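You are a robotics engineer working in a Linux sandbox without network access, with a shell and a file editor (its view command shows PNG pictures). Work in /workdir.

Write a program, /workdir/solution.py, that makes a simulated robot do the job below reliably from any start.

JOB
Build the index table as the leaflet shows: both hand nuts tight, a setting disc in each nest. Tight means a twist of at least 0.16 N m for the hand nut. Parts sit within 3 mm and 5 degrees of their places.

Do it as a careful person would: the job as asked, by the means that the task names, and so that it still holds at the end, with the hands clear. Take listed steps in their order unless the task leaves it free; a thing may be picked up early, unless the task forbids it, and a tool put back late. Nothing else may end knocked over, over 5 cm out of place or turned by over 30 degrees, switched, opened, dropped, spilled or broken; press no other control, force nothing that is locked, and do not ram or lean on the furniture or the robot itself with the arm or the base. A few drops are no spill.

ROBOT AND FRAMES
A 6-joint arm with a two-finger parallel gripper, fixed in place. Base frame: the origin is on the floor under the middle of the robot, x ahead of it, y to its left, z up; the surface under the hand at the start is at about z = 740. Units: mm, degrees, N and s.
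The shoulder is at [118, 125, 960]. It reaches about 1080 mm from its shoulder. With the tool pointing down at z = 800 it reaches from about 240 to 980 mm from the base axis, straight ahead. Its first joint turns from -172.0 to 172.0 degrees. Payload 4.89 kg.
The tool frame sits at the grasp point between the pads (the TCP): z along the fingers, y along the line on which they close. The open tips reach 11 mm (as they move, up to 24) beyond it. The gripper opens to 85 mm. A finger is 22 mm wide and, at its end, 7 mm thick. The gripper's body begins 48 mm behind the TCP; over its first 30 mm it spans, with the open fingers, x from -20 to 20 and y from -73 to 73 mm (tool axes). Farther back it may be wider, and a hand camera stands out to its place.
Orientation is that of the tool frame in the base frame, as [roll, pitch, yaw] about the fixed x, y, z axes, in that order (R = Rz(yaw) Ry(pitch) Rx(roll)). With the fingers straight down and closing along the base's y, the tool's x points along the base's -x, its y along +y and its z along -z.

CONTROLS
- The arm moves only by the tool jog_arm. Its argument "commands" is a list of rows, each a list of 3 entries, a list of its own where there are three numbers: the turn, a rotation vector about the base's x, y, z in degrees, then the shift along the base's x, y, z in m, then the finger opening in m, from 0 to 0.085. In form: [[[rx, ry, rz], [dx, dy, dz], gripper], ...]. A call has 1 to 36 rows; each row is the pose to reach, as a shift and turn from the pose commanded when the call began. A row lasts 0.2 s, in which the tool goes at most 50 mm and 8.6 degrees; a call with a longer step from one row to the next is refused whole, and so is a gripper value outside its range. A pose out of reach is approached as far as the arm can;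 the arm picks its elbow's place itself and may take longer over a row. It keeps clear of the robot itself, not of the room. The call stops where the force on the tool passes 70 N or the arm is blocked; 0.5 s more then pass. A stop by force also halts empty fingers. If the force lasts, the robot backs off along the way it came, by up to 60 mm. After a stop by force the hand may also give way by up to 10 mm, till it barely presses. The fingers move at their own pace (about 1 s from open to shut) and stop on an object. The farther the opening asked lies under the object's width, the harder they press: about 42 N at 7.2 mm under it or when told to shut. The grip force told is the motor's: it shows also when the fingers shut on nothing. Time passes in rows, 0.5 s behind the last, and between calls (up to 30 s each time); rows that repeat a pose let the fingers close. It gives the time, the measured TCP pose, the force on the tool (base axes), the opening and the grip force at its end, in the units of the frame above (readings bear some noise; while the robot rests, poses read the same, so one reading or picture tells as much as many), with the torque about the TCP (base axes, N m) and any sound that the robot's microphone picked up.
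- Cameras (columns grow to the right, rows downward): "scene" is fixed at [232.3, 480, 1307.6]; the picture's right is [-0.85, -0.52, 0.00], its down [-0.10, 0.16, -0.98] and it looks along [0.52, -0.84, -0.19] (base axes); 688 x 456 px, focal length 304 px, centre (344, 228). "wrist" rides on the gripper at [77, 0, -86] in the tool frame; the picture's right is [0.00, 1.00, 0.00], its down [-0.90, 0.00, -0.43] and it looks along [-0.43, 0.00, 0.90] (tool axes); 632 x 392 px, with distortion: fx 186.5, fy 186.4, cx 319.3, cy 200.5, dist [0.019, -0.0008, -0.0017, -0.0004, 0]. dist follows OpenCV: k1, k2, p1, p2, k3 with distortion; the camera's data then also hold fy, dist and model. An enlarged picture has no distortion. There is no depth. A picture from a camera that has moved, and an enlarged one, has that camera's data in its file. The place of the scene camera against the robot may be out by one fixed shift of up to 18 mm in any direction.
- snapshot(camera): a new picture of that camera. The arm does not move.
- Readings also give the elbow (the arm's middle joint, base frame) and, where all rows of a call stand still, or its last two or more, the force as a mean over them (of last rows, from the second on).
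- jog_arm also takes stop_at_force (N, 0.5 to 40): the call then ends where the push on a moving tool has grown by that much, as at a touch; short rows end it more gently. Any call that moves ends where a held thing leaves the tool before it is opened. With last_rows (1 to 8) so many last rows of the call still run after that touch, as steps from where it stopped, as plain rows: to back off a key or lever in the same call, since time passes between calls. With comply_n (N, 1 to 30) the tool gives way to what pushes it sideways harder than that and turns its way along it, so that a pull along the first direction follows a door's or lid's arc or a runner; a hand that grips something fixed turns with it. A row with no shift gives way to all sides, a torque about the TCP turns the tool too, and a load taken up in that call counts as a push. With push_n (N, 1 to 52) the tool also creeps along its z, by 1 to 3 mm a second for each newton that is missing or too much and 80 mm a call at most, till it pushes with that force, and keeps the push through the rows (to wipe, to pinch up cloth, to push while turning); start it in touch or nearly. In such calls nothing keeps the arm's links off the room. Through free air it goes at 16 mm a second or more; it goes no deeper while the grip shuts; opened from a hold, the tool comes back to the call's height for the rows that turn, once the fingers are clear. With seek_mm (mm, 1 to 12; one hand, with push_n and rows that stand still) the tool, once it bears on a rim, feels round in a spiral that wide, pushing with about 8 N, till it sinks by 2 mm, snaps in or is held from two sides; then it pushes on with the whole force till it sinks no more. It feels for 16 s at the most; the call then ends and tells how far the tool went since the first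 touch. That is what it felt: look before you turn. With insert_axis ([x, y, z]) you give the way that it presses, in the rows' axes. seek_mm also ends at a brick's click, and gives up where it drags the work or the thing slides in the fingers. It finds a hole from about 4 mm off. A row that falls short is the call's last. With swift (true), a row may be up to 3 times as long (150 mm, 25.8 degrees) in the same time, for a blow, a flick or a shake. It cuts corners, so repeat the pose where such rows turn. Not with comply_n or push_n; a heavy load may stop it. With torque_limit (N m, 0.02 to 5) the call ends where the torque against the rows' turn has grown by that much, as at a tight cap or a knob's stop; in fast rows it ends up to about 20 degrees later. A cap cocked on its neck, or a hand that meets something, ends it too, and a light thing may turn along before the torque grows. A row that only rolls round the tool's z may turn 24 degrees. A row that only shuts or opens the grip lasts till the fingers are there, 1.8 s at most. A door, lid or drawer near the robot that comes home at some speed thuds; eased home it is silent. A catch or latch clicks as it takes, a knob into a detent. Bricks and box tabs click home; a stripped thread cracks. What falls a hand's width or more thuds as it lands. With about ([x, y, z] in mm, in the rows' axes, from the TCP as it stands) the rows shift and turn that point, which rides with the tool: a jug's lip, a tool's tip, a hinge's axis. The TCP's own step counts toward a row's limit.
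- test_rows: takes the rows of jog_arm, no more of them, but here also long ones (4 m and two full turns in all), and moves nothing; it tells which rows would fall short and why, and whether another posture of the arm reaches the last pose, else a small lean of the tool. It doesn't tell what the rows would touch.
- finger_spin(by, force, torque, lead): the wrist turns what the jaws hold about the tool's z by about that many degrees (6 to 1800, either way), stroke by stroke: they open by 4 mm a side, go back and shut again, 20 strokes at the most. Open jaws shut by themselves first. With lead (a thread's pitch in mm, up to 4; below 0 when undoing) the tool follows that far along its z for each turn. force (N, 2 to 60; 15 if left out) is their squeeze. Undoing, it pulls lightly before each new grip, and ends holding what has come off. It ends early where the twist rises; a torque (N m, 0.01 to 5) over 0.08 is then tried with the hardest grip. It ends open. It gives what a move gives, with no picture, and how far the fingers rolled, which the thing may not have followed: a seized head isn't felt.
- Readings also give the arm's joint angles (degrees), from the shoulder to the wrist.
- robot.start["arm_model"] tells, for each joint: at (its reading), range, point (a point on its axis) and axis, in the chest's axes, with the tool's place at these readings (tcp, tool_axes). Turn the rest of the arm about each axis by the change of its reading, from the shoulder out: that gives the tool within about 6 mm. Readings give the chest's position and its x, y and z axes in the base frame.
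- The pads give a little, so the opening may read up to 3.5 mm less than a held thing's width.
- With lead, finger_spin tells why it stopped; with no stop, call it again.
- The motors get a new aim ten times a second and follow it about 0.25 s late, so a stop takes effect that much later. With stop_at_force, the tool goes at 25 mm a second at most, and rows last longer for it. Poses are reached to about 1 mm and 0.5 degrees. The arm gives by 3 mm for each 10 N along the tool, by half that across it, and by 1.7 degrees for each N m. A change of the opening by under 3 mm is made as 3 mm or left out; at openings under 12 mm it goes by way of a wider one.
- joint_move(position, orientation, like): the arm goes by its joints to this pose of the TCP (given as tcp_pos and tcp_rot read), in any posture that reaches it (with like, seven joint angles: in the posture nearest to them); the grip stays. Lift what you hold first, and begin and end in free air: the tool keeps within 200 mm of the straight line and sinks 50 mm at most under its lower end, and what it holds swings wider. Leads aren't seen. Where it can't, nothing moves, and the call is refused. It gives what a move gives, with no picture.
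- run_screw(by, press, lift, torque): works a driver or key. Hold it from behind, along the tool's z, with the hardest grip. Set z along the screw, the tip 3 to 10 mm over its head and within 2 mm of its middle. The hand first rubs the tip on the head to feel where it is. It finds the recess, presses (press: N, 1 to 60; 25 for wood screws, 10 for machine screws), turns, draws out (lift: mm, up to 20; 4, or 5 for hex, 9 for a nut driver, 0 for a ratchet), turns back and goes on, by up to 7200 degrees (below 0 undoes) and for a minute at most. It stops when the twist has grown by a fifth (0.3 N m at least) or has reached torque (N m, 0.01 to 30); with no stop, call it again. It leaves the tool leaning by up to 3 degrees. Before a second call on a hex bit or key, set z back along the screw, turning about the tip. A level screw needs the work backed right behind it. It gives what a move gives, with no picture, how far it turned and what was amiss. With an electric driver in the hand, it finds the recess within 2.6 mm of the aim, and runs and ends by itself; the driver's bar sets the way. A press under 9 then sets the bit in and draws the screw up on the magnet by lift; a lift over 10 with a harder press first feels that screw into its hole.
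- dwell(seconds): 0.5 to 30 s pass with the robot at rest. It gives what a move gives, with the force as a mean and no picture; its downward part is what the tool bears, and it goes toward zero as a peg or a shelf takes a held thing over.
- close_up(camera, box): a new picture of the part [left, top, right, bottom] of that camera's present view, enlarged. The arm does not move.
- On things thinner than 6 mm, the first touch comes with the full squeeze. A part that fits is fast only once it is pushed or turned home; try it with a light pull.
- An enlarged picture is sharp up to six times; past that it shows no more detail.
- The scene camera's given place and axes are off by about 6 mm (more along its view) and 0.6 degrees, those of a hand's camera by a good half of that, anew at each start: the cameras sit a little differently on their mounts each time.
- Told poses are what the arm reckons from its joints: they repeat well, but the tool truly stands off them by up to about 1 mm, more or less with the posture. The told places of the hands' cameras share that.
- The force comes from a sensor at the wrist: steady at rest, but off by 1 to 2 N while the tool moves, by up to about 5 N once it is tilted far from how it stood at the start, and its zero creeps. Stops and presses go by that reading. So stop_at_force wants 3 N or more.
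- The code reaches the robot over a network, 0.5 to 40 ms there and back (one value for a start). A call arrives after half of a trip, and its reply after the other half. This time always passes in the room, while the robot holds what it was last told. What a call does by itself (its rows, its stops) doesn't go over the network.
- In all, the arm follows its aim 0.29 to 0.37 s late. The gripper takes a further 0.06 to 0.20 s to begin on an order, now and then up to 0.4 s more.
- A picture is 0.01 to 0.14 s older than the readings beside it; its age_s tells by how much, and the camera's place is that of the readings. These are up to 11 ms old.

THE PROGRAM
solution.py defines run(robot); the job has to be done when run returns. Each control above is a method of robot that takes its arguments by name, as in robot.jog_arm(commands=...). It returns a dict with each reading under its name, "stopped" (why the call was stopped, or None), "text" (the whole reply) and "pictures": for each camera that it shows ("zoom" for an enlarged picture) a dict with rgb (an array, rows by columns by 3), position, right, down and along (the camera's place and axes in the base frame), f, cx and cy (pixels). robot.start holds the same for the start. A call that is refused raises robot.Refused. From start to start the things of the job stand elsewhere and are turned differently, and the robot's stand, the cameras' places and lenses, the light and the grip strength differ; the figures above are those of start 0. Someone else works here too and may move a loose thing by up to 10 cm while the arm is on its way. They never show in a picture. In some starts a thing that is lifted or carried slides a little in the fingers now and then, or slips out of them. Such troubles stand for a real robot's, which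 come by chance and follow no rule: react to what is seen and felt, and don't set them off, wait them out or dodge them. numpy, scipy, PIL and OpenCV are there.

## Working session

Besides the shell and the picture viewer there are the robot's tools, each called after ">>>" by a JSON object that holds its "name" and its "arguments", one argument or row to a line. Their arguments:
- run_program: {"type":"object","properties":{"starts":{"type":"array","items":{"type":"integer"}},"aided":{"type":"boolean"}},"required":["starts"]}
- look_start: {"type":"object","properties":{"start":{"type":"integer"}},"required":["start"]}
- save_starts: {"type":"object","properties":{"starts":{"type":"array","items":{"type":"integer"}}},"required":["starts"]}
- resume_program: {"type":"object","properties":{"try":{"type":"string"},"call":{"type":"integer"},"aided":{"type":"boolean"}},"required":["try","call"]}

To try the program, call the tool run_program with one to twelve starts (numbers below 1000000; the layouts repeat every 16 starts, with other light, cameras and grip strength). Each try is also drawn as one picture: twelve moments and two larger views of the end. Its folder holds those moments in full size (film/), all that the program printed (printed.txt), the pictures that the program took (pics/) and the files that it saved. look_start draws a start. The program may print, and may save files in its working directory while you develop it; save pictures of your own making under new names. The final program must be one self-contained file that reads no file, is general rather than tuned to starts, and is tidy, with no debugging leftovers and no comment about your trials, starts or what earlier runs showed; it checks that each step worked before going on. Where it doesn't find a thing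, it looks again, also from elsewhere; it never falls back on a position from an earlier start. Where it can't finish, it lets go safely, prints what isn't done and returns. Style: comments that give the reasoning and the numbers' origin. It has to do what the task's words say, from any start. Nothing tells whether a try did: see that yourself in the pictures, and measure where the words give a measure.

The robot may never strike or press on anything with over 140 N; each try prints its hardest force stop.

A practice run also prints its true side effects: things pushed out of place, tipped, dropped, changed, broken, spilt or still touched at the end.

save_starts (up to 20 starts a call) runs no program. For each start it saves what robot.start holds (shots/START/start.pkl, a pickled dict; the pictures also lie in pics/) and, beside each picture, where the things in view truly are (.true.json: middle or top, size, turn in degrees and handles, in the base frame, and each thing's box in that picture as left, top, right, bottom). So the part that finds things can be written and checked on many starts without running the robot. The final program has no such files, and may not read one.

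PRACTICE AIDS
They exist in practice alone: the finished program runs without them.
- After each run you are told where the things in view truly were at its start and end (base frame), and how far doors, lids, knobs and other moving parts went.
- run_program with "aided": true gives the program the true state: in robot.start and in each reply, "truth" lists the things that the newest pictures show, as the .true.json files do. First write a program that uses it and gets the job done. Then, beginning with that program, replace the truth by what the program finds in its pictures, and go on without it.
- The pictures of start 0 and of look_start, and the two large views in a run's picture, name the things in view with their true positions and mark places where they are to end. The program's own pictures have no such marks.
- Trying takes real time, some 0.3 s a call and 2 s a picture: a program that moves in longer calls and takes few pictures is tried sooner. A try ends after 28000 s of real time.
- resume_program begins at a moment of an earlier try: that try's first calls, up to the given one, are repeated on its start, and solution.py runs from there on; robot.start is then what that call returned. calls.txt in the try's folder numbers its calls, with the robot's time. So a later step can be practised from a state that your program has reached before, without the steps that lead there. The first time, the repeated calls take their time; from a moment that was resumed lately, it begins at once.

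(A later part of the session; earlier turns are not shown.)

```bash
cd /workdir; sed -n 131,300p runs/015_start3/dev.txt | cut -c1-200 | sed 's/<put_on//; s/ r=\[[^]]*\]//' 
```

```text
#96 t=160.9 key_pulley n=6 p=[ 488.4 -389.7  828.1] y=58.1 l=-0.2 e=[-0.2 -0.4 -4.9] F=[-0.6, 0.6, 4.9] T=[0.09, 0.1, 0.06] w=38.7  
#97 picture aim_driver
   locate aim_driver driver wheel q=0.72 x [ 488.42 -389.43  766.96   45.64    0.      0.  ] d [-0.59 -0.31  0.   -5.07] free q=0.74 [ 0.15  0.07  0.57 -0.02  0.15 -0.96]
#98 t=162.3 aim_driver n=3 p=[ 488.7 -389.6  828.1] y=63.1 l=-0.1 e=[ 0.1 -0.3  0. ] F=[-0.7, 0.9, 4.7] T=[0.08, 0.06, -0.02] w=38.7  
#99 picture aim_driver
   locate aim_driver driver wheel q=0.62 x [ 488.26 -389.29  766.96   46.56    0.      0.  ] d [-0.75 -0.17  0.    0.92] free q=0.76 [ 0.32  0.09  0.58 -0.16 -0.14 -0.76]
#100 t=163.6 aim_driver n=3 p=[ 488.7 -389.6  828.1] y=67.1 l=-0.1 e=[ 0.1 -0.2  0. ] F=[-0.3, 1.0, 4.6] T=[0.07, 0.11, -0.03] w=38.7  
#101 picture aim_driver
   locate aim_driver driver wheel q=0.70 x [ 488.82 -389.32  766.96   50.34    0.      0.  ] d [-0.19 -0.2   0.    3.78] free q=0.80 [ 0.25  0.19  0.18 -0.29 -0.15  0.18]
#102 t=165.4 set_opening<release n=1 p=[ 488.7 -389.6  828.1] y=67.0 l=-0.1 e=[ 0.  -0.1  0. ] F=[0.5, -0.1, -0.2] T=[0.01, 0.07, 0.01] w=51.9  
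#103 t=166.4 inspect n=2 p=[ 488.6 -389.5  876. ] y=67.0 l=-0.1 e=[-0.1  0.  -2. ] F=[0.5, -0.2, -0.1] T=[0.03, 0.07, 0.01] w=51.9  
#104 t=168.2 inspect n=3 p=[ 488.6 -389.5  876. ] y=67.0 l=-0.1 e=[-0.   0.  -1.3] F=[-0.2, 0.3, -0.4] T=[-0.06, -0.04, 0.01] w=84.9  
#105 picture inspect
   locate inspect toothed pulley q=0.97 x [ 489.59 -389.1   798.96   50.58    0.      0.  ] d [0.58 0.02 0.   0.  ] free q=0.97 [-0.06 -0.23 -0.43  0.   -0.03 -0.07]
>>> toothed pulley: done
#106 t=171.4 travel<pick n=12 p=[ 467.8 -622.4  816.2] y=87.9 l=0.0 e=[ 0.2 -0.  -0.8] F=[0.2, -0.1, -0.3] T=[0.01, 0.01, 0.0] w=84.9  
#107 picture pick
   locate pick hand nut q=0.91 x [ 467.26 -622.52  740.96   20.31    0.      0.  ] d [-0.32 -0.14  0.   -0.06] free q=0.90 [ 0.08 -0.13 -0.32  0.11  0.13 -0.22]
#108 t=173.0 pick n=4 p=[ 466.7 -622.4  796.7] y=87.8 l=0.0 e=[-0.6  0.1 -0.5] F=[-0.1, -0.4, 0.2] T=[0.04, -0.02, 0.01] w=50.1  
#109 t=174.8 pick n=6 p=[ 466.8 -622.4  773.4] y=87.8 l=0.0 e=[-0.5  0.1  0.2] F=[0.6, -0.1, -0.2] T=[0.0, 0.08, 0.02] w=50.1  
#110 picture pick
   locate pick hand nut q=0.95 x [ 467.18 -622.8   740.96   20.29    0.      0.  ] d [-0.08 -0.28  0.   -0.01] free q=0.94 [ 0.04 -0.05 -0.1   0.05  0.08 -0.12]
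   fit pick hand nut q=0.93 x [ 467.21 -622.45  741.29   20.31    0.      0.  ] d [-0.01  0.21  0.33  0.02  0.    0.  ]
#111 t=176.3 set_opening<pick n=1 p=[ 466.8 -622.5  772.4] y=87.8 l=0.0 e=[-0.3 -0.  -0.9] F=[0.3, -0.1, 0.3] T=[0.0, 0.03, 0.03] w=32.4  
#112 t=180.2 travel<carry n=16 p=[ 489.1 -389.2  878.1] y=118.2 l=0.1 e=[ 0.1 -0.   0. ] F=[0.4, -0.2, -0.8] T=[0.03, 0.04, 0.02] w=32.4  
#113 picture check_bed
   fit check_bed bed plate q=0.91 x [ 457.05 -427.61  740.96   50.55    0.      0.  ] d [-0.21  0.14  0.   -0.03  0.    0.  ]
#114 picture check_grip
   locate check_grip hand nut q=0.96 x [ 489.74 -389.21  846.99   50.15   -0.17   -0.32] d [ 0.5   0.02  0.   -0.07] free q=0.96 [ 0.04  0.05 -0.19  0.07  0.49  0.1 ]
#115 t=181.4 thread_on n=2 p=[ 489.3 -389.3  867.1] y=118.2 l=0.1 e=[ 0.8 -0.1  0. ] F=[0.4, -0.4, -0.4] T=[0.04, 0.05, 0.02] w=32.4  
#116 t=182.8 lower<thread_on n=5 p=[ 488.5 -388.7  858.9] y=118.2 l=0.1 e=[-0.   0.5 11.3] F=[1.2, -0.4, 0.0] T=[-0.02, 0.06, 0.03] w=32.1 in row 4: the force on the tool changed by
#117 t=184.7 tighten n=6 p=[ 488.9 -389.   858.4] y=-16.6 l=0.1 e=[ 0.4 -0.3 -0.5] F=[0.0, 0.0, 3.1] T=[0.01, 0.03, 0.05] w=32.1  
#118 t=185.9 set_opening<tighten n=1 p=[ 489.1 -389.   857.1] y=-16.7 l=0.1 e=[ 0.6 -0.3 -1.3] F=[0.1, 0.1, -0.2] T=[-0.02, 0.02, 0.02] w=45.3  
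#119 t=187.9 tighten n=7 p=[ 489.1 -388.9  857.2] y=140.7 l=0.0 e=[ 0.4 -0.1 -0.7] F=[0.3, -0.3, 0.0] T=[0.04, 0.03, 0.03] w=45.3  
#120 t=189.6 tighten n=5 p=[ 488.8 -388.8  857.4] y=-106.8 l=0.0 e=[ 0.1  0.  -0.5] F=[0.4, 0.0, -0.4] T=[-0.02, 0.05, 0.02] w=45.3  
#121 t=191.0 set_opening<tighten n=1 p=[ 488.9 -388.9  857.5] y=-106.9 l=0.0 e=[ 0.2 -0.1 -0.3] F=[1.2, -0.2, -0.2] T=[-0.02, 0.1, 0.02] w=32.1  
#122 t=194.1 tighten n=7 p=[ 488.8 -389.3  857. ] y=95.6 l=0.0 e=[ 0.  -0.5 -0.7] F=[-0.4, 0.7, 5.1] T=[0.02, 0.03, 0.03] w=32.1  
#123 t=195.8 tighten n=5 p=[ 488.4 -388.9  856.6] y=-16.9 l=0.0 e=[-0.4 -0.1 -1.1] F=[-0.2, 1.3, 5.0] T=[0.07, 0.09, 0.05] w=32.1  
#124 t=197.4 set_opening<tighten n=1 p=[ 488.3 -388.8  855.6] y=-16.9 l=0.1 e=[-0.5  0.  -1. ] F=[0.4, 0.4, 0.1] T=[-0.06, 0.05, 0.02] w=45.3  
#125 t=199.6 tighten n=7 p=[ 488.4 -388.7  854.9] y=140.5 l=0.1 e=[-0.2  0.1 -1.4] F=[0.5, 0.2, 0.2] T=[-0.04, 0.08, 0.01] w=45.3  
#126 t=201.2 tighten n=5 p=[ 488.7 -388.8  855.8] y=-107.0 l=0.1 e=[ 0.1  0.  -0.5] F=[0.4, 0.3, -0.1] T=[-0.05, 0.06, 0.01] w=45.3  
#127 t=202.4 set_opening<tighten n=1 p=[ 488.7 -388.8  855.9] y=-106.9 l=0.1 e=[ 0.1  0.  -0.2] F=[0.7, 0.1, -0.3] T=[-0.05, 0.04, 0.01] w=32.1  
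#128 t=205.5 tighten n=7 p=[ 488.8 -389.1  855.3] y=95.6 l=0.1 e=[ 0.1 -0.3 -0.7] F=[0.1, 0.1, 3.1] T=[0.01, 0.05, 0.04] w=32.1  
#129 t=207.3 tighten n=5 p=[ 488.4 -389.   854.8] y=-16.9 l=0.1 e=[-0.3 -0.2 -1.2] F=[-0.3, 0.6, 5.1] T=[0.03, 0.06, 0.05] w=32.1  
#130 t=208.9 set_opening<tighten n=1 p=[ 488.4 -389.   854.8] y=-17.0 l=0.0 e=[-0.3 -0.2  0. ] F=[0.4, -0.4, -0.3] T=[0.03, 0.04, 0.02] w=45.3  
#131 t=210.9 tighten n=7 p=[ 488.8 -388.7  853.1] y=140.4 l=0.0 e=[ 0.2  0.2 -1.7] F=[0.3, -0.3, 0.3] T=[0.03, 0.03, 0.01] w=45.3  
#132 t=212.5 tighten n=5 p=[ 488.7 -389.1  854.1] y=-107.1 l=0.0 e=[ 0.1 -0.2 -0.7] F=[-0.1, 0.1, -0.1] T=[-0.03, -0.01, 0.01] w=45.3  
#133 t=213.7 set_opening<tighten n=1 p=[ 488.6 -389.1  854.2] y=-107.0 l=0.0 e=[-0.  -0.1 -0.4] F=[-0.1, 0.3, 0.1] T=[-0.02, 0.06, 0.02] w=32.1  
#134 t=216.8 tighten n=7 p=[ 488.6 -389.   853.6] y=95.6 l=0.0 e=[-0.   0.  -0.8] F=[0.3, 0.3, 2.7] T=[0.02, 0.09, 0.05] w=32.1  
#135 t=218.5 tighten n=5 p=[ 488.8 -389.1  853.4] y=-16.9 l=0.0 e=[ 0.2 -0.1 -1. ] F=[-0.3, 0.6, 5.3] T=[0.02, 0.05, 0.04] w=32.1  
#136 t=220.1 set_opening<tighten n=1 p=[ 488.8 -389.1  853.4] y=-17.0 l=0.0 e=[ 0.2 -0.1  0. ] F=[0.1, -0.4, -0.3] T=[0.05, 0.01, 0.01] w=45.3  
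#137 t=222.1 tighten n=7 p=[ 488.8 -388.8  851.8] y=140.4 l=0.0 e=[ 0.1  0.2 -1.6] F=[0.5, 0.1, -0.2] T=[-0.02, 0.07, 0.01] w=45.3  
#138 t=223.9 tighten n=5 p=[ 488.6 -389.4  852.8] y=-107.1 l=0.0 e=[-0.1 -0.4 -0.6] F=[0.3, -0.2, -0.1] T=[0.02, 0.03, 0.0] w=45.3  
#139 t=225.1 set_opening<tighten n=1 p=[ 488.5 -389.3  852.9] y=-107.1 l=0.0 e=[-0.2 -0.1 -0.3] F=[-0.4, 0.2, 0.3] T=[-0.01, 0.07, 0.01] w=32.1  
#140 t=229.3 tighten n=14 p=[ 488.7 -388.7  852.2] y=95.5 l=0.1 e=[ 0.1  0.5 -0.9] F=[-0.2, 3.8, 5.7] T=[0.01, 0.03, 0.05] w=32.1  
#141 t=231.9 tighten n=10 p=[ 489.1 -389.2  851.8] y=-17.0 l=0.1 e=[ 0.5  0.  -1.3] F=[-0.3, 0.2, 5.1] T=[0.06, 0.07, 0.04] w=32.1  
#142 t=233.5 set_opening<tighten n=1 p=[ 488.9 -389.1  850.6] y=-17.0 l=0.0 e=[ 0.3  0.1 -1.2] F=[0.3, 0.3, -0.5] T=[-0.05, 0.03, 0.01] w=44.7  
#143 t=235.5 tighten n=7 p=[ 489.  -389.   850.6] y=140.5 l=0.0 e=[ 0.3  0.2 -0.8] F=[0.4, 0.0, -0.2] T=[0.0, 0.05, 0.01] w=44.7  
#144 t=237.1 tighten n=5 p=[ 488.2 -389.6  850.4] y=-107.0 l=0.0 e=[-0.5 -0.4 -1. ] F=[0.6, 0.0, 0.1] T=[-0.02, 0.09, 0.01] w=44.7  
#145 t=238.5 set_opening<tighten n=1 p=[ 488.5 -389.7  850.4] y=-106.9 l=0.0 e=[-0.  -0.4 -0.6] F=[2.0, -0.2, 0.5] T=[-0.06, 0.05, 0.01] w=32.1  
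#146 t=242.7 tighten n=14 p=[ 488.5 -388.3  849.9] y=95.6 l=0.0 e=[-0.   1.2 -0.9] F=[0.5, 3.3, 3.4] T=[-0.05, 0.07, 0.04] w=32.1  
#147 t=245.2 tighten n=10 p=[ 489.3 -389.3  849.3] y=-16.9 l=0.0 e=[ 0.8  0.2 -1.5] F=[2.8, 0.3, 4.5] T=[-0.01, 0.05, 0.04] w=32.1  
#148 t=246.9 set_opening<tighten n=1 p=[ 489.3 -389.3  849.3] y=-16.9 l=0.1 e=[0.8 0.2 0. ] F=[0.3, 0.3, -0.1] T=[-0.05, 0.04, 0.01] w=44.7  
#149 t=248.9 tighten n=7 p=[ 488.6 -389.   847.8] y=140.5 l=0.2 e=[-0.2  0.4 -1.5] F=[0.4, -0.2, 0.1] T=[0.01, 0.06, 0.02] w=44.7  
#150 t=250.4 tighten n=5 p=[ 488.6 -389.4  848.7] y=-107.0 l=0.2 e=[-0.2  0.  -0.6] F=[0.2, 0.0, -0.5] T=[-0.02, 0.02, 0.01] w=44.7  
#151 t=251.8 set_opening<tighten n=1 p=[ 488.5 -389.4  848.9] y=-106.9 l=0.1 e=[-0.2  0.  -0.2] F=[0.0, 0.1, -0.3] T=[-0.04, 0.0, 0.0] w=32.1  
#152 t=256.8 tighten n=14 p=[ 488.5 -388.7  847.9] y=95.6 l=0.0 e=[-0.1  0.7 -1.1] F=[0.3, 3.3, 5.4] T=[0.04, 0.05, 0.05] w=32.1  
#153 t=259.4 tighten n=10 p=[ 488.9 -389.2  847.5] y=-16.9 l=0.0 e=[ 0.3  0.2 -1.5] F=[0.2, 1.0, 3.1] T=[-0.06, 0.1, 0.04] w=31.5  
#154 t=260.6 set_opening<tighten n=1 p=[ 489.1 -389.1  846.7] y=-17.0 l=0.1 e=[ 0.5  0.3 -0.8] F=[0.7, 0.0, -0.3] T=[-0.01, 0.09, 0.02] w=44.7  
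#155 t=262.6 tighten n=7 p=[ 488.1 -389.2  846.7] y=140.5 l=0.1 e=[-0.7  0.1 -0.5] F=[0.6, -0.1, 0.1] T=[0.0, 0.07, 0.01] w=44.7  
#156 t=264.2 tighten n=5 p=[ 488.9 -389.3  846.5] y=-107.0 l=0.1 e=[ 0.1 -0.  -0.7] F=[0.6, -0.1, -0.5] T=[0.01, 0.07, 0.0] w=44.7  
#157 t=265.9 set_opening<tighten n=1 p=[ 488.6 -389.2  846.6] y=-106.9 l=0.0 e=[-0.2  0.1 -0.4] F=[-1.3, 0.6, -0.4] T=[0.0, 0.09, 0.04] w=31.5  
#158 t=269.7 tighten n=14 p=[ 488.6 -388.9  846. ] y=95.7 l=-0.1 e=[-0.2  0.4 -0.8] F=[-0.3, 0.6, 2.7] T=[0.04, 0.03, 0.04] w=31.5  
#159 t=272.3 tighten n=10 p=[ 488.7 -389.1  845.5] y=-16.8 l=-0.1 e=[-0.1  0.2 -1.3] F=[-0.1, 0.6, 5.3] T=[0.03, 0.08, 0.05] w=31.5  
#160 t=273.9 set_opening<tighten n=1 p=[ 488.7 -389.1  845.5] y=-16.9 l=-0.1 e=[-0.1  0.2  0. ] F=[0.4, -0.2, 0.4] T=[0.01, 0.06, 0.01] w=44.4  
#161 t=275.9 tighten n=7 p=[ 489.1 -389.3  843.9] y=140.5 l=-0.1 e=[ 0.4 -0.1 -1.6] F=[0.4, 0.2, 0.2] T=[-0.03, 0.05, 0.01] w=44.4  
#162 t=277.5 tighten n=5 p=[ 489.3 -389.1  844.9] y=-107.0 l=-0.1 e=[ 0.6  0.1 -0.6] F=[0.3, -0.1, -0.6] T=[-0.01, 0.05, 0.02] w=44.4  
#163 t=278.7 set_opening<tighten n=1 p=[ 488.7 -389.1  845.4] y=-106.9 l=-0.1 e=[-0.2  0.1  0.1] F=[0.2, 0.7, 2.4] T=[-0.06, 0.08, 0.03] w=31.5  
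#164 t=281.6 tighten n=14 p=[ 488.7 -388.7  845. ] y=95.6 l=-0.0 e=[-0.2  0.4 -0.3] F=[0.5, -0.4, -0.2] T=[0.0, 0.01, -0.14] w=31.5 in row 11: the torque grew by the amount a
#165 t=282.8 pull_tight<tighten n=3 p=[ 488.7 -388.7  845. ] y=138.1 l=0.2 e=[-0.2  0.4  0. ] F=[0.2, -0.5, -0.2] T=[0.05, 0.02, 0.19] w=31.5  
#166 t=283.9 pull_tight<tighten n=3 p=[ 488.7 -388.7  845. ] y=135.3 l=0.2 e=[-0.1  0.3  0. ] F=[0.3, -0.1, -0.3] T=[-0.01, 0.04, 0.22] w=31.5  
#167 t=285.1 pull_tight<tighten n=3 p=[ 488.7 -388.7  845. ] y=132.4 l=0.2 e=[-0.1  0.2  0. ] F=[0.6, 0.2, -0.4] T=[-0.03, 0.25, 0.25] w=31.5  
#168 t=286.3 pull_tight<tighten n=3 p=[ 488.7 -388.7  844.9] y=129.6 l=0.2 e=[-0.   0.1 -0.1] F=[1.3, 0.6, -0.5] T=[-0.28, 0.4, 0.27] w=31.5  
#169 t=287.5 set_opening<release n=1 p=[ 488.7 -388.9  845. ] y=129.8 l=0.2 e=[-0.  -0.1  0. ] F=[0.3, -0.1, -0.1] T=[0.01, 0.04, 0.01] w=43.5  
#170 t=288.5 inspect n=2 p=[ 488.5 -388.7  895.2] y=129.6 l=0.2 e=[-0.2  0.1  0.2] F=[0.2, 0.2, -0.8] T=[-0.04, 0.03, 0.01] w=43.5  
#171 t=289.7 inspect n=3 p=[ 488.6 -388.5  895.1] y=129.5 l=0.2 e=[-0.   0.3  0.1] F=[0.5, 0.2, -0.3] T=[-0.04, 0.07, 0.01] w=85.2  
#172 picture inspect
   locate inspect hand nut q=0.94 x [ 489.49 -389.33  818.96   57.63    0.      0.  ] d [ 0.48 -0.2   0.    7.06] free q=0.94 [-0.14  0.16  0.4  -0.01 -0.01 -0.03]
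>>> hand nut on the driver post: done
#173 t=293.3 travel<pick n=12 p=[ 612.5 -189.2  821.4] y=127.8 l=0.0 e=[ 0.4 -0.  -0.6] F=[0.2, -0.3, -0.5] T=[0.03, 0.01, 0.02] w=85.2  
#174 picture pick
   locate pick dial plate q=0.68 x [ 612.18 -188.55  740.96   47.03    0.      0.  ] d [0.09 0.61 0.   1.74] free q=0.69 [ 0.05  0.01 -0.1   0.02 -0.04  0.03]
#175 t=295.2 pick n=4 p=[ 612.1 -189.1  801.5] y=129.5 l=0.0 e=[-0.1 -0.5 -0.4] F=[0.3, -0.1, 0.1] T=[0.01, 0.03, 0.02] w=53.1  
#176 t=297.0 pick n=6 p=[ 612.4 -188.4  775.5] y=129.5 l=0.0 e=[0.2 0.2 0.6] F=[0.3, 0.2, 0.2] T=[-0.03, 0.04, 0.02] w=53.1  
#177 picture pick
   locate pick dial plate q=0.64 x [ 612.28 -188.78  740.96   47.05    0.      0.  ] d [ 0.1  -0.23  0.    0.02] free q=0.64 [-0.    0.03 -0.2   0.01  0.08  0.11]
   fit pick dial plate q=0.68 x [ 612.22 -188.64  740.78   47.18    0.      0.  ] d [-0.01  0.02 -0.18  0.14  0.    0.  ]
#178 t=298.5 set_opening<pick n=1 p=[ 612.2 -188.9  775. ] y=129.4 l=-0.1 e=[-0.1 -0.4 -0.1] F=[0.3, 0.1, 0.3] T=[-0.15, 0.16, -0.03] w=35.7  
#179 t=303.4 travel<carry n=21 p=[ 421.7 -470.3  885.9] y=132.7 l=0.0 e=[-0.8  0.1 -0.3] F=[0.2, 0.1, -5.0] T=[-0.02, 0.03, 0.0] w=35.7  
#180 picture check_bed
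   fit check_bed bed plate q=0.68 x [ 457.47 -427.69  740.96   50.44    0.      0.  ] d [ 0.21  0.05  0.   -0.14  0.    0.  ]
#181 picture check_grip
   locate check_grip dial plate q=0.69 x [ 422.16 -470.17  851.68   50.49    0.14   -0.15] d [ 0.5  -0.09  0.    0.1 ] free q=0.69 [-0.    0.01  0.15 -0.07 -0.    0.05]
#182 t=304.5 thread_on n=2 p=[ 422.1 -470.   874.9] y=132.6 l=-0.0 e=[ 0.1  0.3 -0.3] F=[0.5, 0.2, -4.9] T=[-0.03, 0.05, 0.03] w=35.7  
#183 t=307.5 lower<thread_on n=11 p=[ 422.4 -470.4  831.7] y=132.6 l=-0.0 e=[ 0.4 -0.1  2. ] F=[0.6, 0.2, -3.7] T=[-0.03, 0.11, 0.03] w=35.7 in row 11: the force on the tool changed
#184 t=308.9 set_opening<release n=1 p=[ 421.6 -470.5  832. ] y=132.5 l=-0.0 e=[-0.8 -0.1  0.3] F=[0.5, 0.1, 0.3] T=[-0.03, 0.06, 0.01] w=47.1  
#185 t=309.9 inspect n=2 p=[ 421.6 -470.1  879.6] y=132.6 l=0.0 e=[-0.5  0.3  0.6] F=[0.3, 0.1, 0.1] T=[-0.02, 0.03, 0.02] w=47.1  
#186 t=311.7 inspect n=3 p=[ 421.7 -470.2  879.6] y=132.6 l=0.1 e=[-0.2  0.1  0.4] F=[0.6, 0.2, -0.5] T=[-0.04, 0.08, 0.01] w=85.2  
#187 picture inspect
   locate inspect dial plate q=0.73 x [ 422.55 -470.26  797.96   50.5     0.      0.  ] d [ 0.22 -0.03  0.   -0.07] free q=0.73 [-0.01  0.04  0.15  0.03  0.1   0.02]
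>>> dial plate: done
#188 t=314.5 travel<pick n=10 p=[ 253.2 -386.7  816.5] y=109.2 l=0.0 e=[ 0.3  0.3 -0.5] F=[0.9, -0.1, -0.3] T=[0.02, 0.12, 0.0] w=85.2  
#189 picture pick
   locate pick hand nut q=0.86 x [ 253.16 -387.2   740.96   41.41    0.      0.  ] d [ 0.25 -0.2   0.   -0.28] free q=0.86 [ 0.09 -0.05 -0.17  0.05  0.09 -0.16]
#190 t=316.1 pick n=4 p=[ 253.3 -386.9  797. ] y=108.9 l=0.0 e=[ 0.1  0.3 -0.2] F=[-0.1, 0.0, 0.2] T=[-0.02, -0.02, 0.02] w=50.4  
#191 t=317.9 pick n=6 p=[ 253.2 -387.   773.3] y=108.9 l=0.0 e=[0.  0.2 0.1] F=[0.6, 0.2, 0.2] T=[-0.04, 0.08, 0.02] w=50.4  
#192 picture pick
   locate pick hand nut q=0.93 x [ 253.09 -387.16  740.96   41.43    0.      0.  ] d [-0.07  0.04  0.    0.02] free q=0.93 [ 0.03  0.   -0.02  0.03  0.06 -0.06]
   fit pick hand nut q=0.90 x [ 253.16 -387.28  740.81   41.43    0.      0.  ] d [ 0.03 -0.09 -0.15  0.01  0.    0.  ]
#193 t=319.2 set_opening<pick n=1 p=[ 253.2 -387.   773.5] y=108.9 l=-0.0 e=[0.  0.1 0.2] F=[0.5, 0.2, 0.2] T=[-0.02, 0.06, 0.02] w=32.4  
#194 t=322.7 travel<carry n=14 p=[ 422.2 -470.4  884.2] y=118.0 l=0.0 e=[-0.  -0.4 -0.4] F=[0.2, 0.2, -0.2] T=[-0.04, 0.01, 0.02] w=32.4  
#195 picture check_bed
   fit check_bed bed plate q=0.89 x [ 457.29 -427.61  740.96   50.47    0.      0.  ] d [ 0.03  0.13  0.   -0.11  0.    0.  ]
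#196 picture check_grip
   locate check_grip hand nut q=0.96 x [ 423.17 -470.7   851.51   50.41   -0.08   -0.27] d [ 0.7  -0.03  0.   -0.01] free q=0.95 [-0.28  0.41  0.4  -0.08  0.38  0.36]
#197 t=323.9 thread_on n=2 p=[ 421.5 -470.3  873.3] y=118.0 l=-0.0 e=[-0.  -0.3 -0.4] F=[0.5, -0.2, -0.1] T=[0.01, 0.06, 0.02] w=32.4  
#198 t=325.3 lower<thread_on n=5 p=[ 422.1 -470.2  864.9] y=118.0 l=-0.0 e=[ 0.6 -0.2 10.7] F=[0.7, -0.2, 0.2] T=[0.0, 0.0, 0.01] w=32.4 in row 4: the force on the tool changed by a
#199 t=327.8 tighten n=6 p=[ 422.1 -470.3  864.4] y=-16.6 l=0.0 e=[ 0.  -0.1 -0.5] F=[3.1, 0.0, 2.6] T=[-0.05, 0.03, 0.05] w=32.4  
#200 t=329.4 set_opening<tighten n=1 p=[ 422.1 -470.   864.3] y=-16.8 l=0.0 e=[ 0.   0.2 -0.1] F=[0.2, -0.4, -0.5] T=[0.04, 0.02, 0.03] w=45.3  
#201 t=331.6 tighten n=7 p=[ 421.4 -469.9  863.4] y=140.6 l=0.0 e=[-0.7  0.2 -1. ] F=[0.6, 0.0, -0.3] T=[-0.03, 0.08, 0.01] w=45.3  
#202 t=333.3 tighten n=5 p=[ 422.4 -470.3  863.3] y=-106.9 l=0.0 e=[ 0.3 -0.2 -1.1] F=[0.7, -0.3, -1.0] T=[0.03, 0.08, 0.02] w=45.3  
#203 t=334.5 set_opening<tighten n=1 p=[ 421.8 -470.3  863.7] y=-106.9 l=-0.0 e=[-0.4 -0.1 -0.3] F=[1.8, -0.5, -0.3] T=[0.01, 0.04, 0.01] w=32.1  
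#204 t=337.6 tighten n=7 p=[ 421.8 -469.9  863.1] y=95.6 l=-0.0 e=[-0.3  0.3 -0.8] F=[0.9, 0.6, 3.1] T=[0.01, 0.08, 0.05] w=32.1  
#205 t=339.5 tighten n=5 p=[ 422.1 -470.1  862.7] y=-16.9 l=-0.0 e=[ 0.   0.1 -1.2] F=[0.4, 0.8, 4.8] T=[0.04, 0.04, 0.05] w=32.1  
#206 t=341.1 set_opening<tighten n=1 p=[ 422.  -470.1  862.7] y=-17.0 l=-0.1 e=[-0.1  0.1  0. ] F=[0.6, -0.1, -0.1] T=[-0.01, 0.07, 0.02] w=45.3  
#207 t=343.1 tighten n=7 p=[ 422.2 -470.3  861.1] y=140.4 l=-0.0 e=[ 0.2 -0.1 -1.6] F=[0.3, 0.0, -0.2] T=[-0.01, 0.04, 0.01] w=45.3  
#208 t=344.7 tighten n=5 p=[ 421.4 -470.5  862.3] y=-107.1 l=-0.0 e=[-0.6 -0.3 -0.4] F=[0.1, 0.3, -0.4] T=[-0.06, 0.01, 0.01] w=45.3  
#209 t=345.9 set_opening<tighten n=1 p=[ 421.7 -470.4  862.4] y=-107.0 l=-0.0 e=[-0.1 -0.1 -0.2] F=[1.5, 0.1, 0.2] T=[-0.05, 0.0, 0.0] w=32.1  
#210 t=349.0 tighten n=7 p=[ 421.9 -469.8  861.5] y=95.5 l=-0.0 e=[ 0.1  0.5 -1. ] F=[0.8, 1.1, 5.1] T=[-0.02, 0.08, 0.04] w=32.1  
#211 t=350.7 tighten n=5 p=[ 422.3 -470.2  861.1] y=-17.0 l=-0.0 e=[ 0.5  0.1 -1.4] F=[3.3, -0.9, 2.8] T=[0.03, 0.0, 0.04] w=32.1  
#212 t=352.3 set_opening<tighten n=1 p=[ 421.3 -469.7  860. ] y=-17.0 l=0.0 e=[-0.5  0.6 -1.1] F=[0.5, -0.2, -0.2] T=[0.01, 0.06, 0.01] w=45.3  
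#213 t=354.3 tighten n=7 p=[ 421.4 -470.3  859.6] y=140.4 l=0.1 e=[-0.2 -0.2 -1.1] F=[0.3, 0.3, -0.4] T=[-0.04, 0.04, 0.01] w=45.3  
#214 t=355.9 tighten n=5 p=[ 421.4 -470.3  860.4] y=-107.1 l=0.1 e=[-0.2 -0.2 -0.3] F=[0.4, 0.2, -0.3] T=[-0.05, 0.05, 0.02] w=45.3  
#215 t=357.3 set_opening<tighten n=1 p=[ 421.7 -470.4  860.6] y=-107.0 l=0.0 e=[ 0.2 -0.2 -0. ] F=[2.2, -0.6, -0.1] T=[-0.01, 0.0, 0.02] w=32.1  
#216 t=359.9 tighten n=7 p=[ 421.8 -469.8  860.2] y=95.5 l=0.0 e=[ 0.2  0.5 -0.4] F=[0.7, 0.7, 4.8] T=[0.03, 0.02, 0.04] w=32.1  
#217 t=361.7 tighten n=5 p=[ 422.2 -470.3  859.8] y=-17.0 l=0.0 e=[ 0.6 -0.  -0.8] F=[3.8, -1.0, 2.4] T=[0.04, 0.06, 0.04] w=32.1  
#218 t=363.3 set_opening<tighten n=1 p=[ 422.2 -470.3  859.8] y=-17.1 l=0.0 e=[ 0.6 -0.   0. ] F=[0.3, 0.0, -0.2] T=[0.0, 0.04, 0.0] w=45.3  
#219 t=365.4 tighten n=7 p=[ 421.8 -470.   858.6] y=140.3 l=0.1 e=[-0.   0.3 -1.2] F=[0.2, -0.1, -0.3] T=[0.01, 0.03, 0.0] w=45.3  
#220 t=367.0 tighten n=5 p=[ 422.  -470.4  858.8] y=-107.2 l=0.1 e=[ 0.2 -0.1 -1. ] F=[0.2, 0.0, -0.4] T=[-0.02, 0.03, 0.01] w=45.3  
#221 t=368.2 set_opening<tighten n=1 p=[ 421.8 -470.1  858.8] y=-107.1 l=0.0 e=[-0.1  0.2 -0.6] F=[0.0, 0.2, -0.6] T=[0.02, 0.05, 0.01] w=32.1  
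#222 t=372.4 tighten n=14 p=[ 421.8 -469.8  858.2] y=95.5 l=-0.0 e=[-0.   0.4 -1. ] F=[0.1, 0.3, 2.5] T=[-0.01, 0.03, 0.05] w=32.1  
#223 t=375.0 tighten n=10 p=[ 422.2 -470.2  857.8] y=-17.0 l=-0.0 e=[ 0.4  0.  -1.4] F=[0.0, 0.7, 5.1] T=[0.06, 0.03, 0.04] w=32.1  
#224 t=376.6 set_opening<tighten n=1 p=[ 422.2 -470.2  857.9] y=-17.1 l=-0.0 e=[0.4 0.  0.1] F=[0.4, 0.1, -0.5] T=[-0.04, 0.04, 0.01] w=45.3  
#225 t=378.6 tighten n=7 p=[ 422.  -470.2  856.5] y=140.4 l=0.0 e=[ 0.   0.  -1.3] F=[0.3, -0.1, -0.3] T=[0.0, 0.03, 0.01] w=45.3  
#226 t=380.2 tighten n=5 p=[ 421.9 -469.9  856.4] y=-107.1 l=0.0 e=[-0.1  0.3 -1.4] F=[0.5, 0.2, -0.3] T=[-0.04, 0.05, 0.01] w=45.3  
#227 t=381.6 set_opening<tighten n=1 p=[ 422.  -470.1  856.6] y=-107.0 l=0.0 e=[ 0.1  0.  -0.7] F=[0.7, -0.1, -0.3] T=[-0.01, 0.08, 0.01] w=32.1  
#228 t=385.7 tighten n=14 p=[ 422.  -470.3  856.1] y=95.5 l=0.1 e=[ 0.  -0.2 -1. ] F=[0.0, 1.0, 3.0] T=[-0.07, 0.01, 0.04] w=32.1  
#229 t=388.7 tighten n=10 p=[ 421.8 -469.9  856. ] y=-17.0 l=0.1 e=[-0.2  0.2 -1.1] F=[-0.1, 1.0, 5.0] T=[-0.03, 0.06, 0.04] w=32.1  
#230 t=390.5 set_opening<tighten n=1 p=[ 421.7 -470.   854.3] y=-17.2 l=0.1 e=[-0.3  0.1 -1.7] F=[0.5, -0.2, 0.0] T=[0.01, 0.07, 0.02] w=44.7  
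#231 t=392.5 tighten n=7 p=[ 421.7 -470.   854.3] y=140.4 l=0.1 e=[-0.2  0.1 -1.1] F=[0.6, 0.4, -0.8] T=[-0.07, 0.08, 0.01] w=44.7  
#232 t=394.1 tighten n=5 p=[ 421.6 -470.   854.3] y=-107.1 l=0.1 e=[-0.3  0.1 -1.1] F=[0.4, 0.1, 0.0] T=[-0.03, 0.04, 0.01] w=44.7  
#233 t=395.5 set_opening<tighten n=1 p=[ 421.9 -470.   854.5] y=-107.0 l=0.1 e=[ 0.1  0.  -0.5] F=[0.2, 0.0, 0.0] T=[-0.02, 0.06, 0.04] w=32.1  
#234 t=398.9 tighten n=14 p=[ 422.  -470.1  853.9] y=95.4 l=0.1 e=[ 0.2 -0.1 -0.9] F=[0.2, 0.2, 2.9] T=[0.06, 0.02, 0.04] w=32.1  
#235 t=401.5 tighten n=10 p=[ 421.9 -470.4  853.5] y=-17.1 l=0.1 e=[ 0.1 -0.4 -1.3] F=[0.1, 0.6, 5.6] T=[0.05, 0.08, 0.04] w=32.1  
#236 t=403.1 set_opening<tighten n=1 p=[ 421.9 -470.   852.2] y=-17.2 l=0.0 e=[ 0.1  0.  -1.3] F=[0.2, -0.2, -0.1] T=[0.01, 0.01, 0.01] w=44.7  
#237 t=405.1 tighten n=7 p=[ 421.8 -470.   852.3] y=140.4 l=0.0 e=[-0.   0.  -0.7] F=[0.4, -0.1, -0.6] T=[0.0, 0.05, 0.01] w=44.7  
#238 t=406.7 tighten n=5 p=[ 421.8 -470.1  852.2] y=-107.1 l=0.0 e=[-0.  -0.1 -0.8] F=[0.2, -0.1, 0.0] T=[0.0, 0.02, 0.01] w=44.7  
#239 t=407.9 set_opening<tighten n=1 p=[ 421.9 -470.2  852.4] y=-107.2 l=0.0 e=[ 0.1 -0.2 -0.3] F=[0.9, -0.3, 0.3] T=[-0.01, -0.01, 0.02] w=31.5  
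#240 t=411.6 tighten n=14 p=[ 422.  -470.   851.8] y=95.3 l=0.0 e=[ 0.1  0.1 -0.8] F=[0.3, 1.1, 4.6] T=[0.01, 0.05, 0.04] w=31.5  
#241 t=414.2 tighten n=10 p=[ 422.  -470.2  851.2] y=-17.2 l=0.0 e=[ 0.1 -0.1 -1.4] F=[0.4, 0.3, 2.8] T=[0.0, 0.08, 0.04] w=31.5  
```

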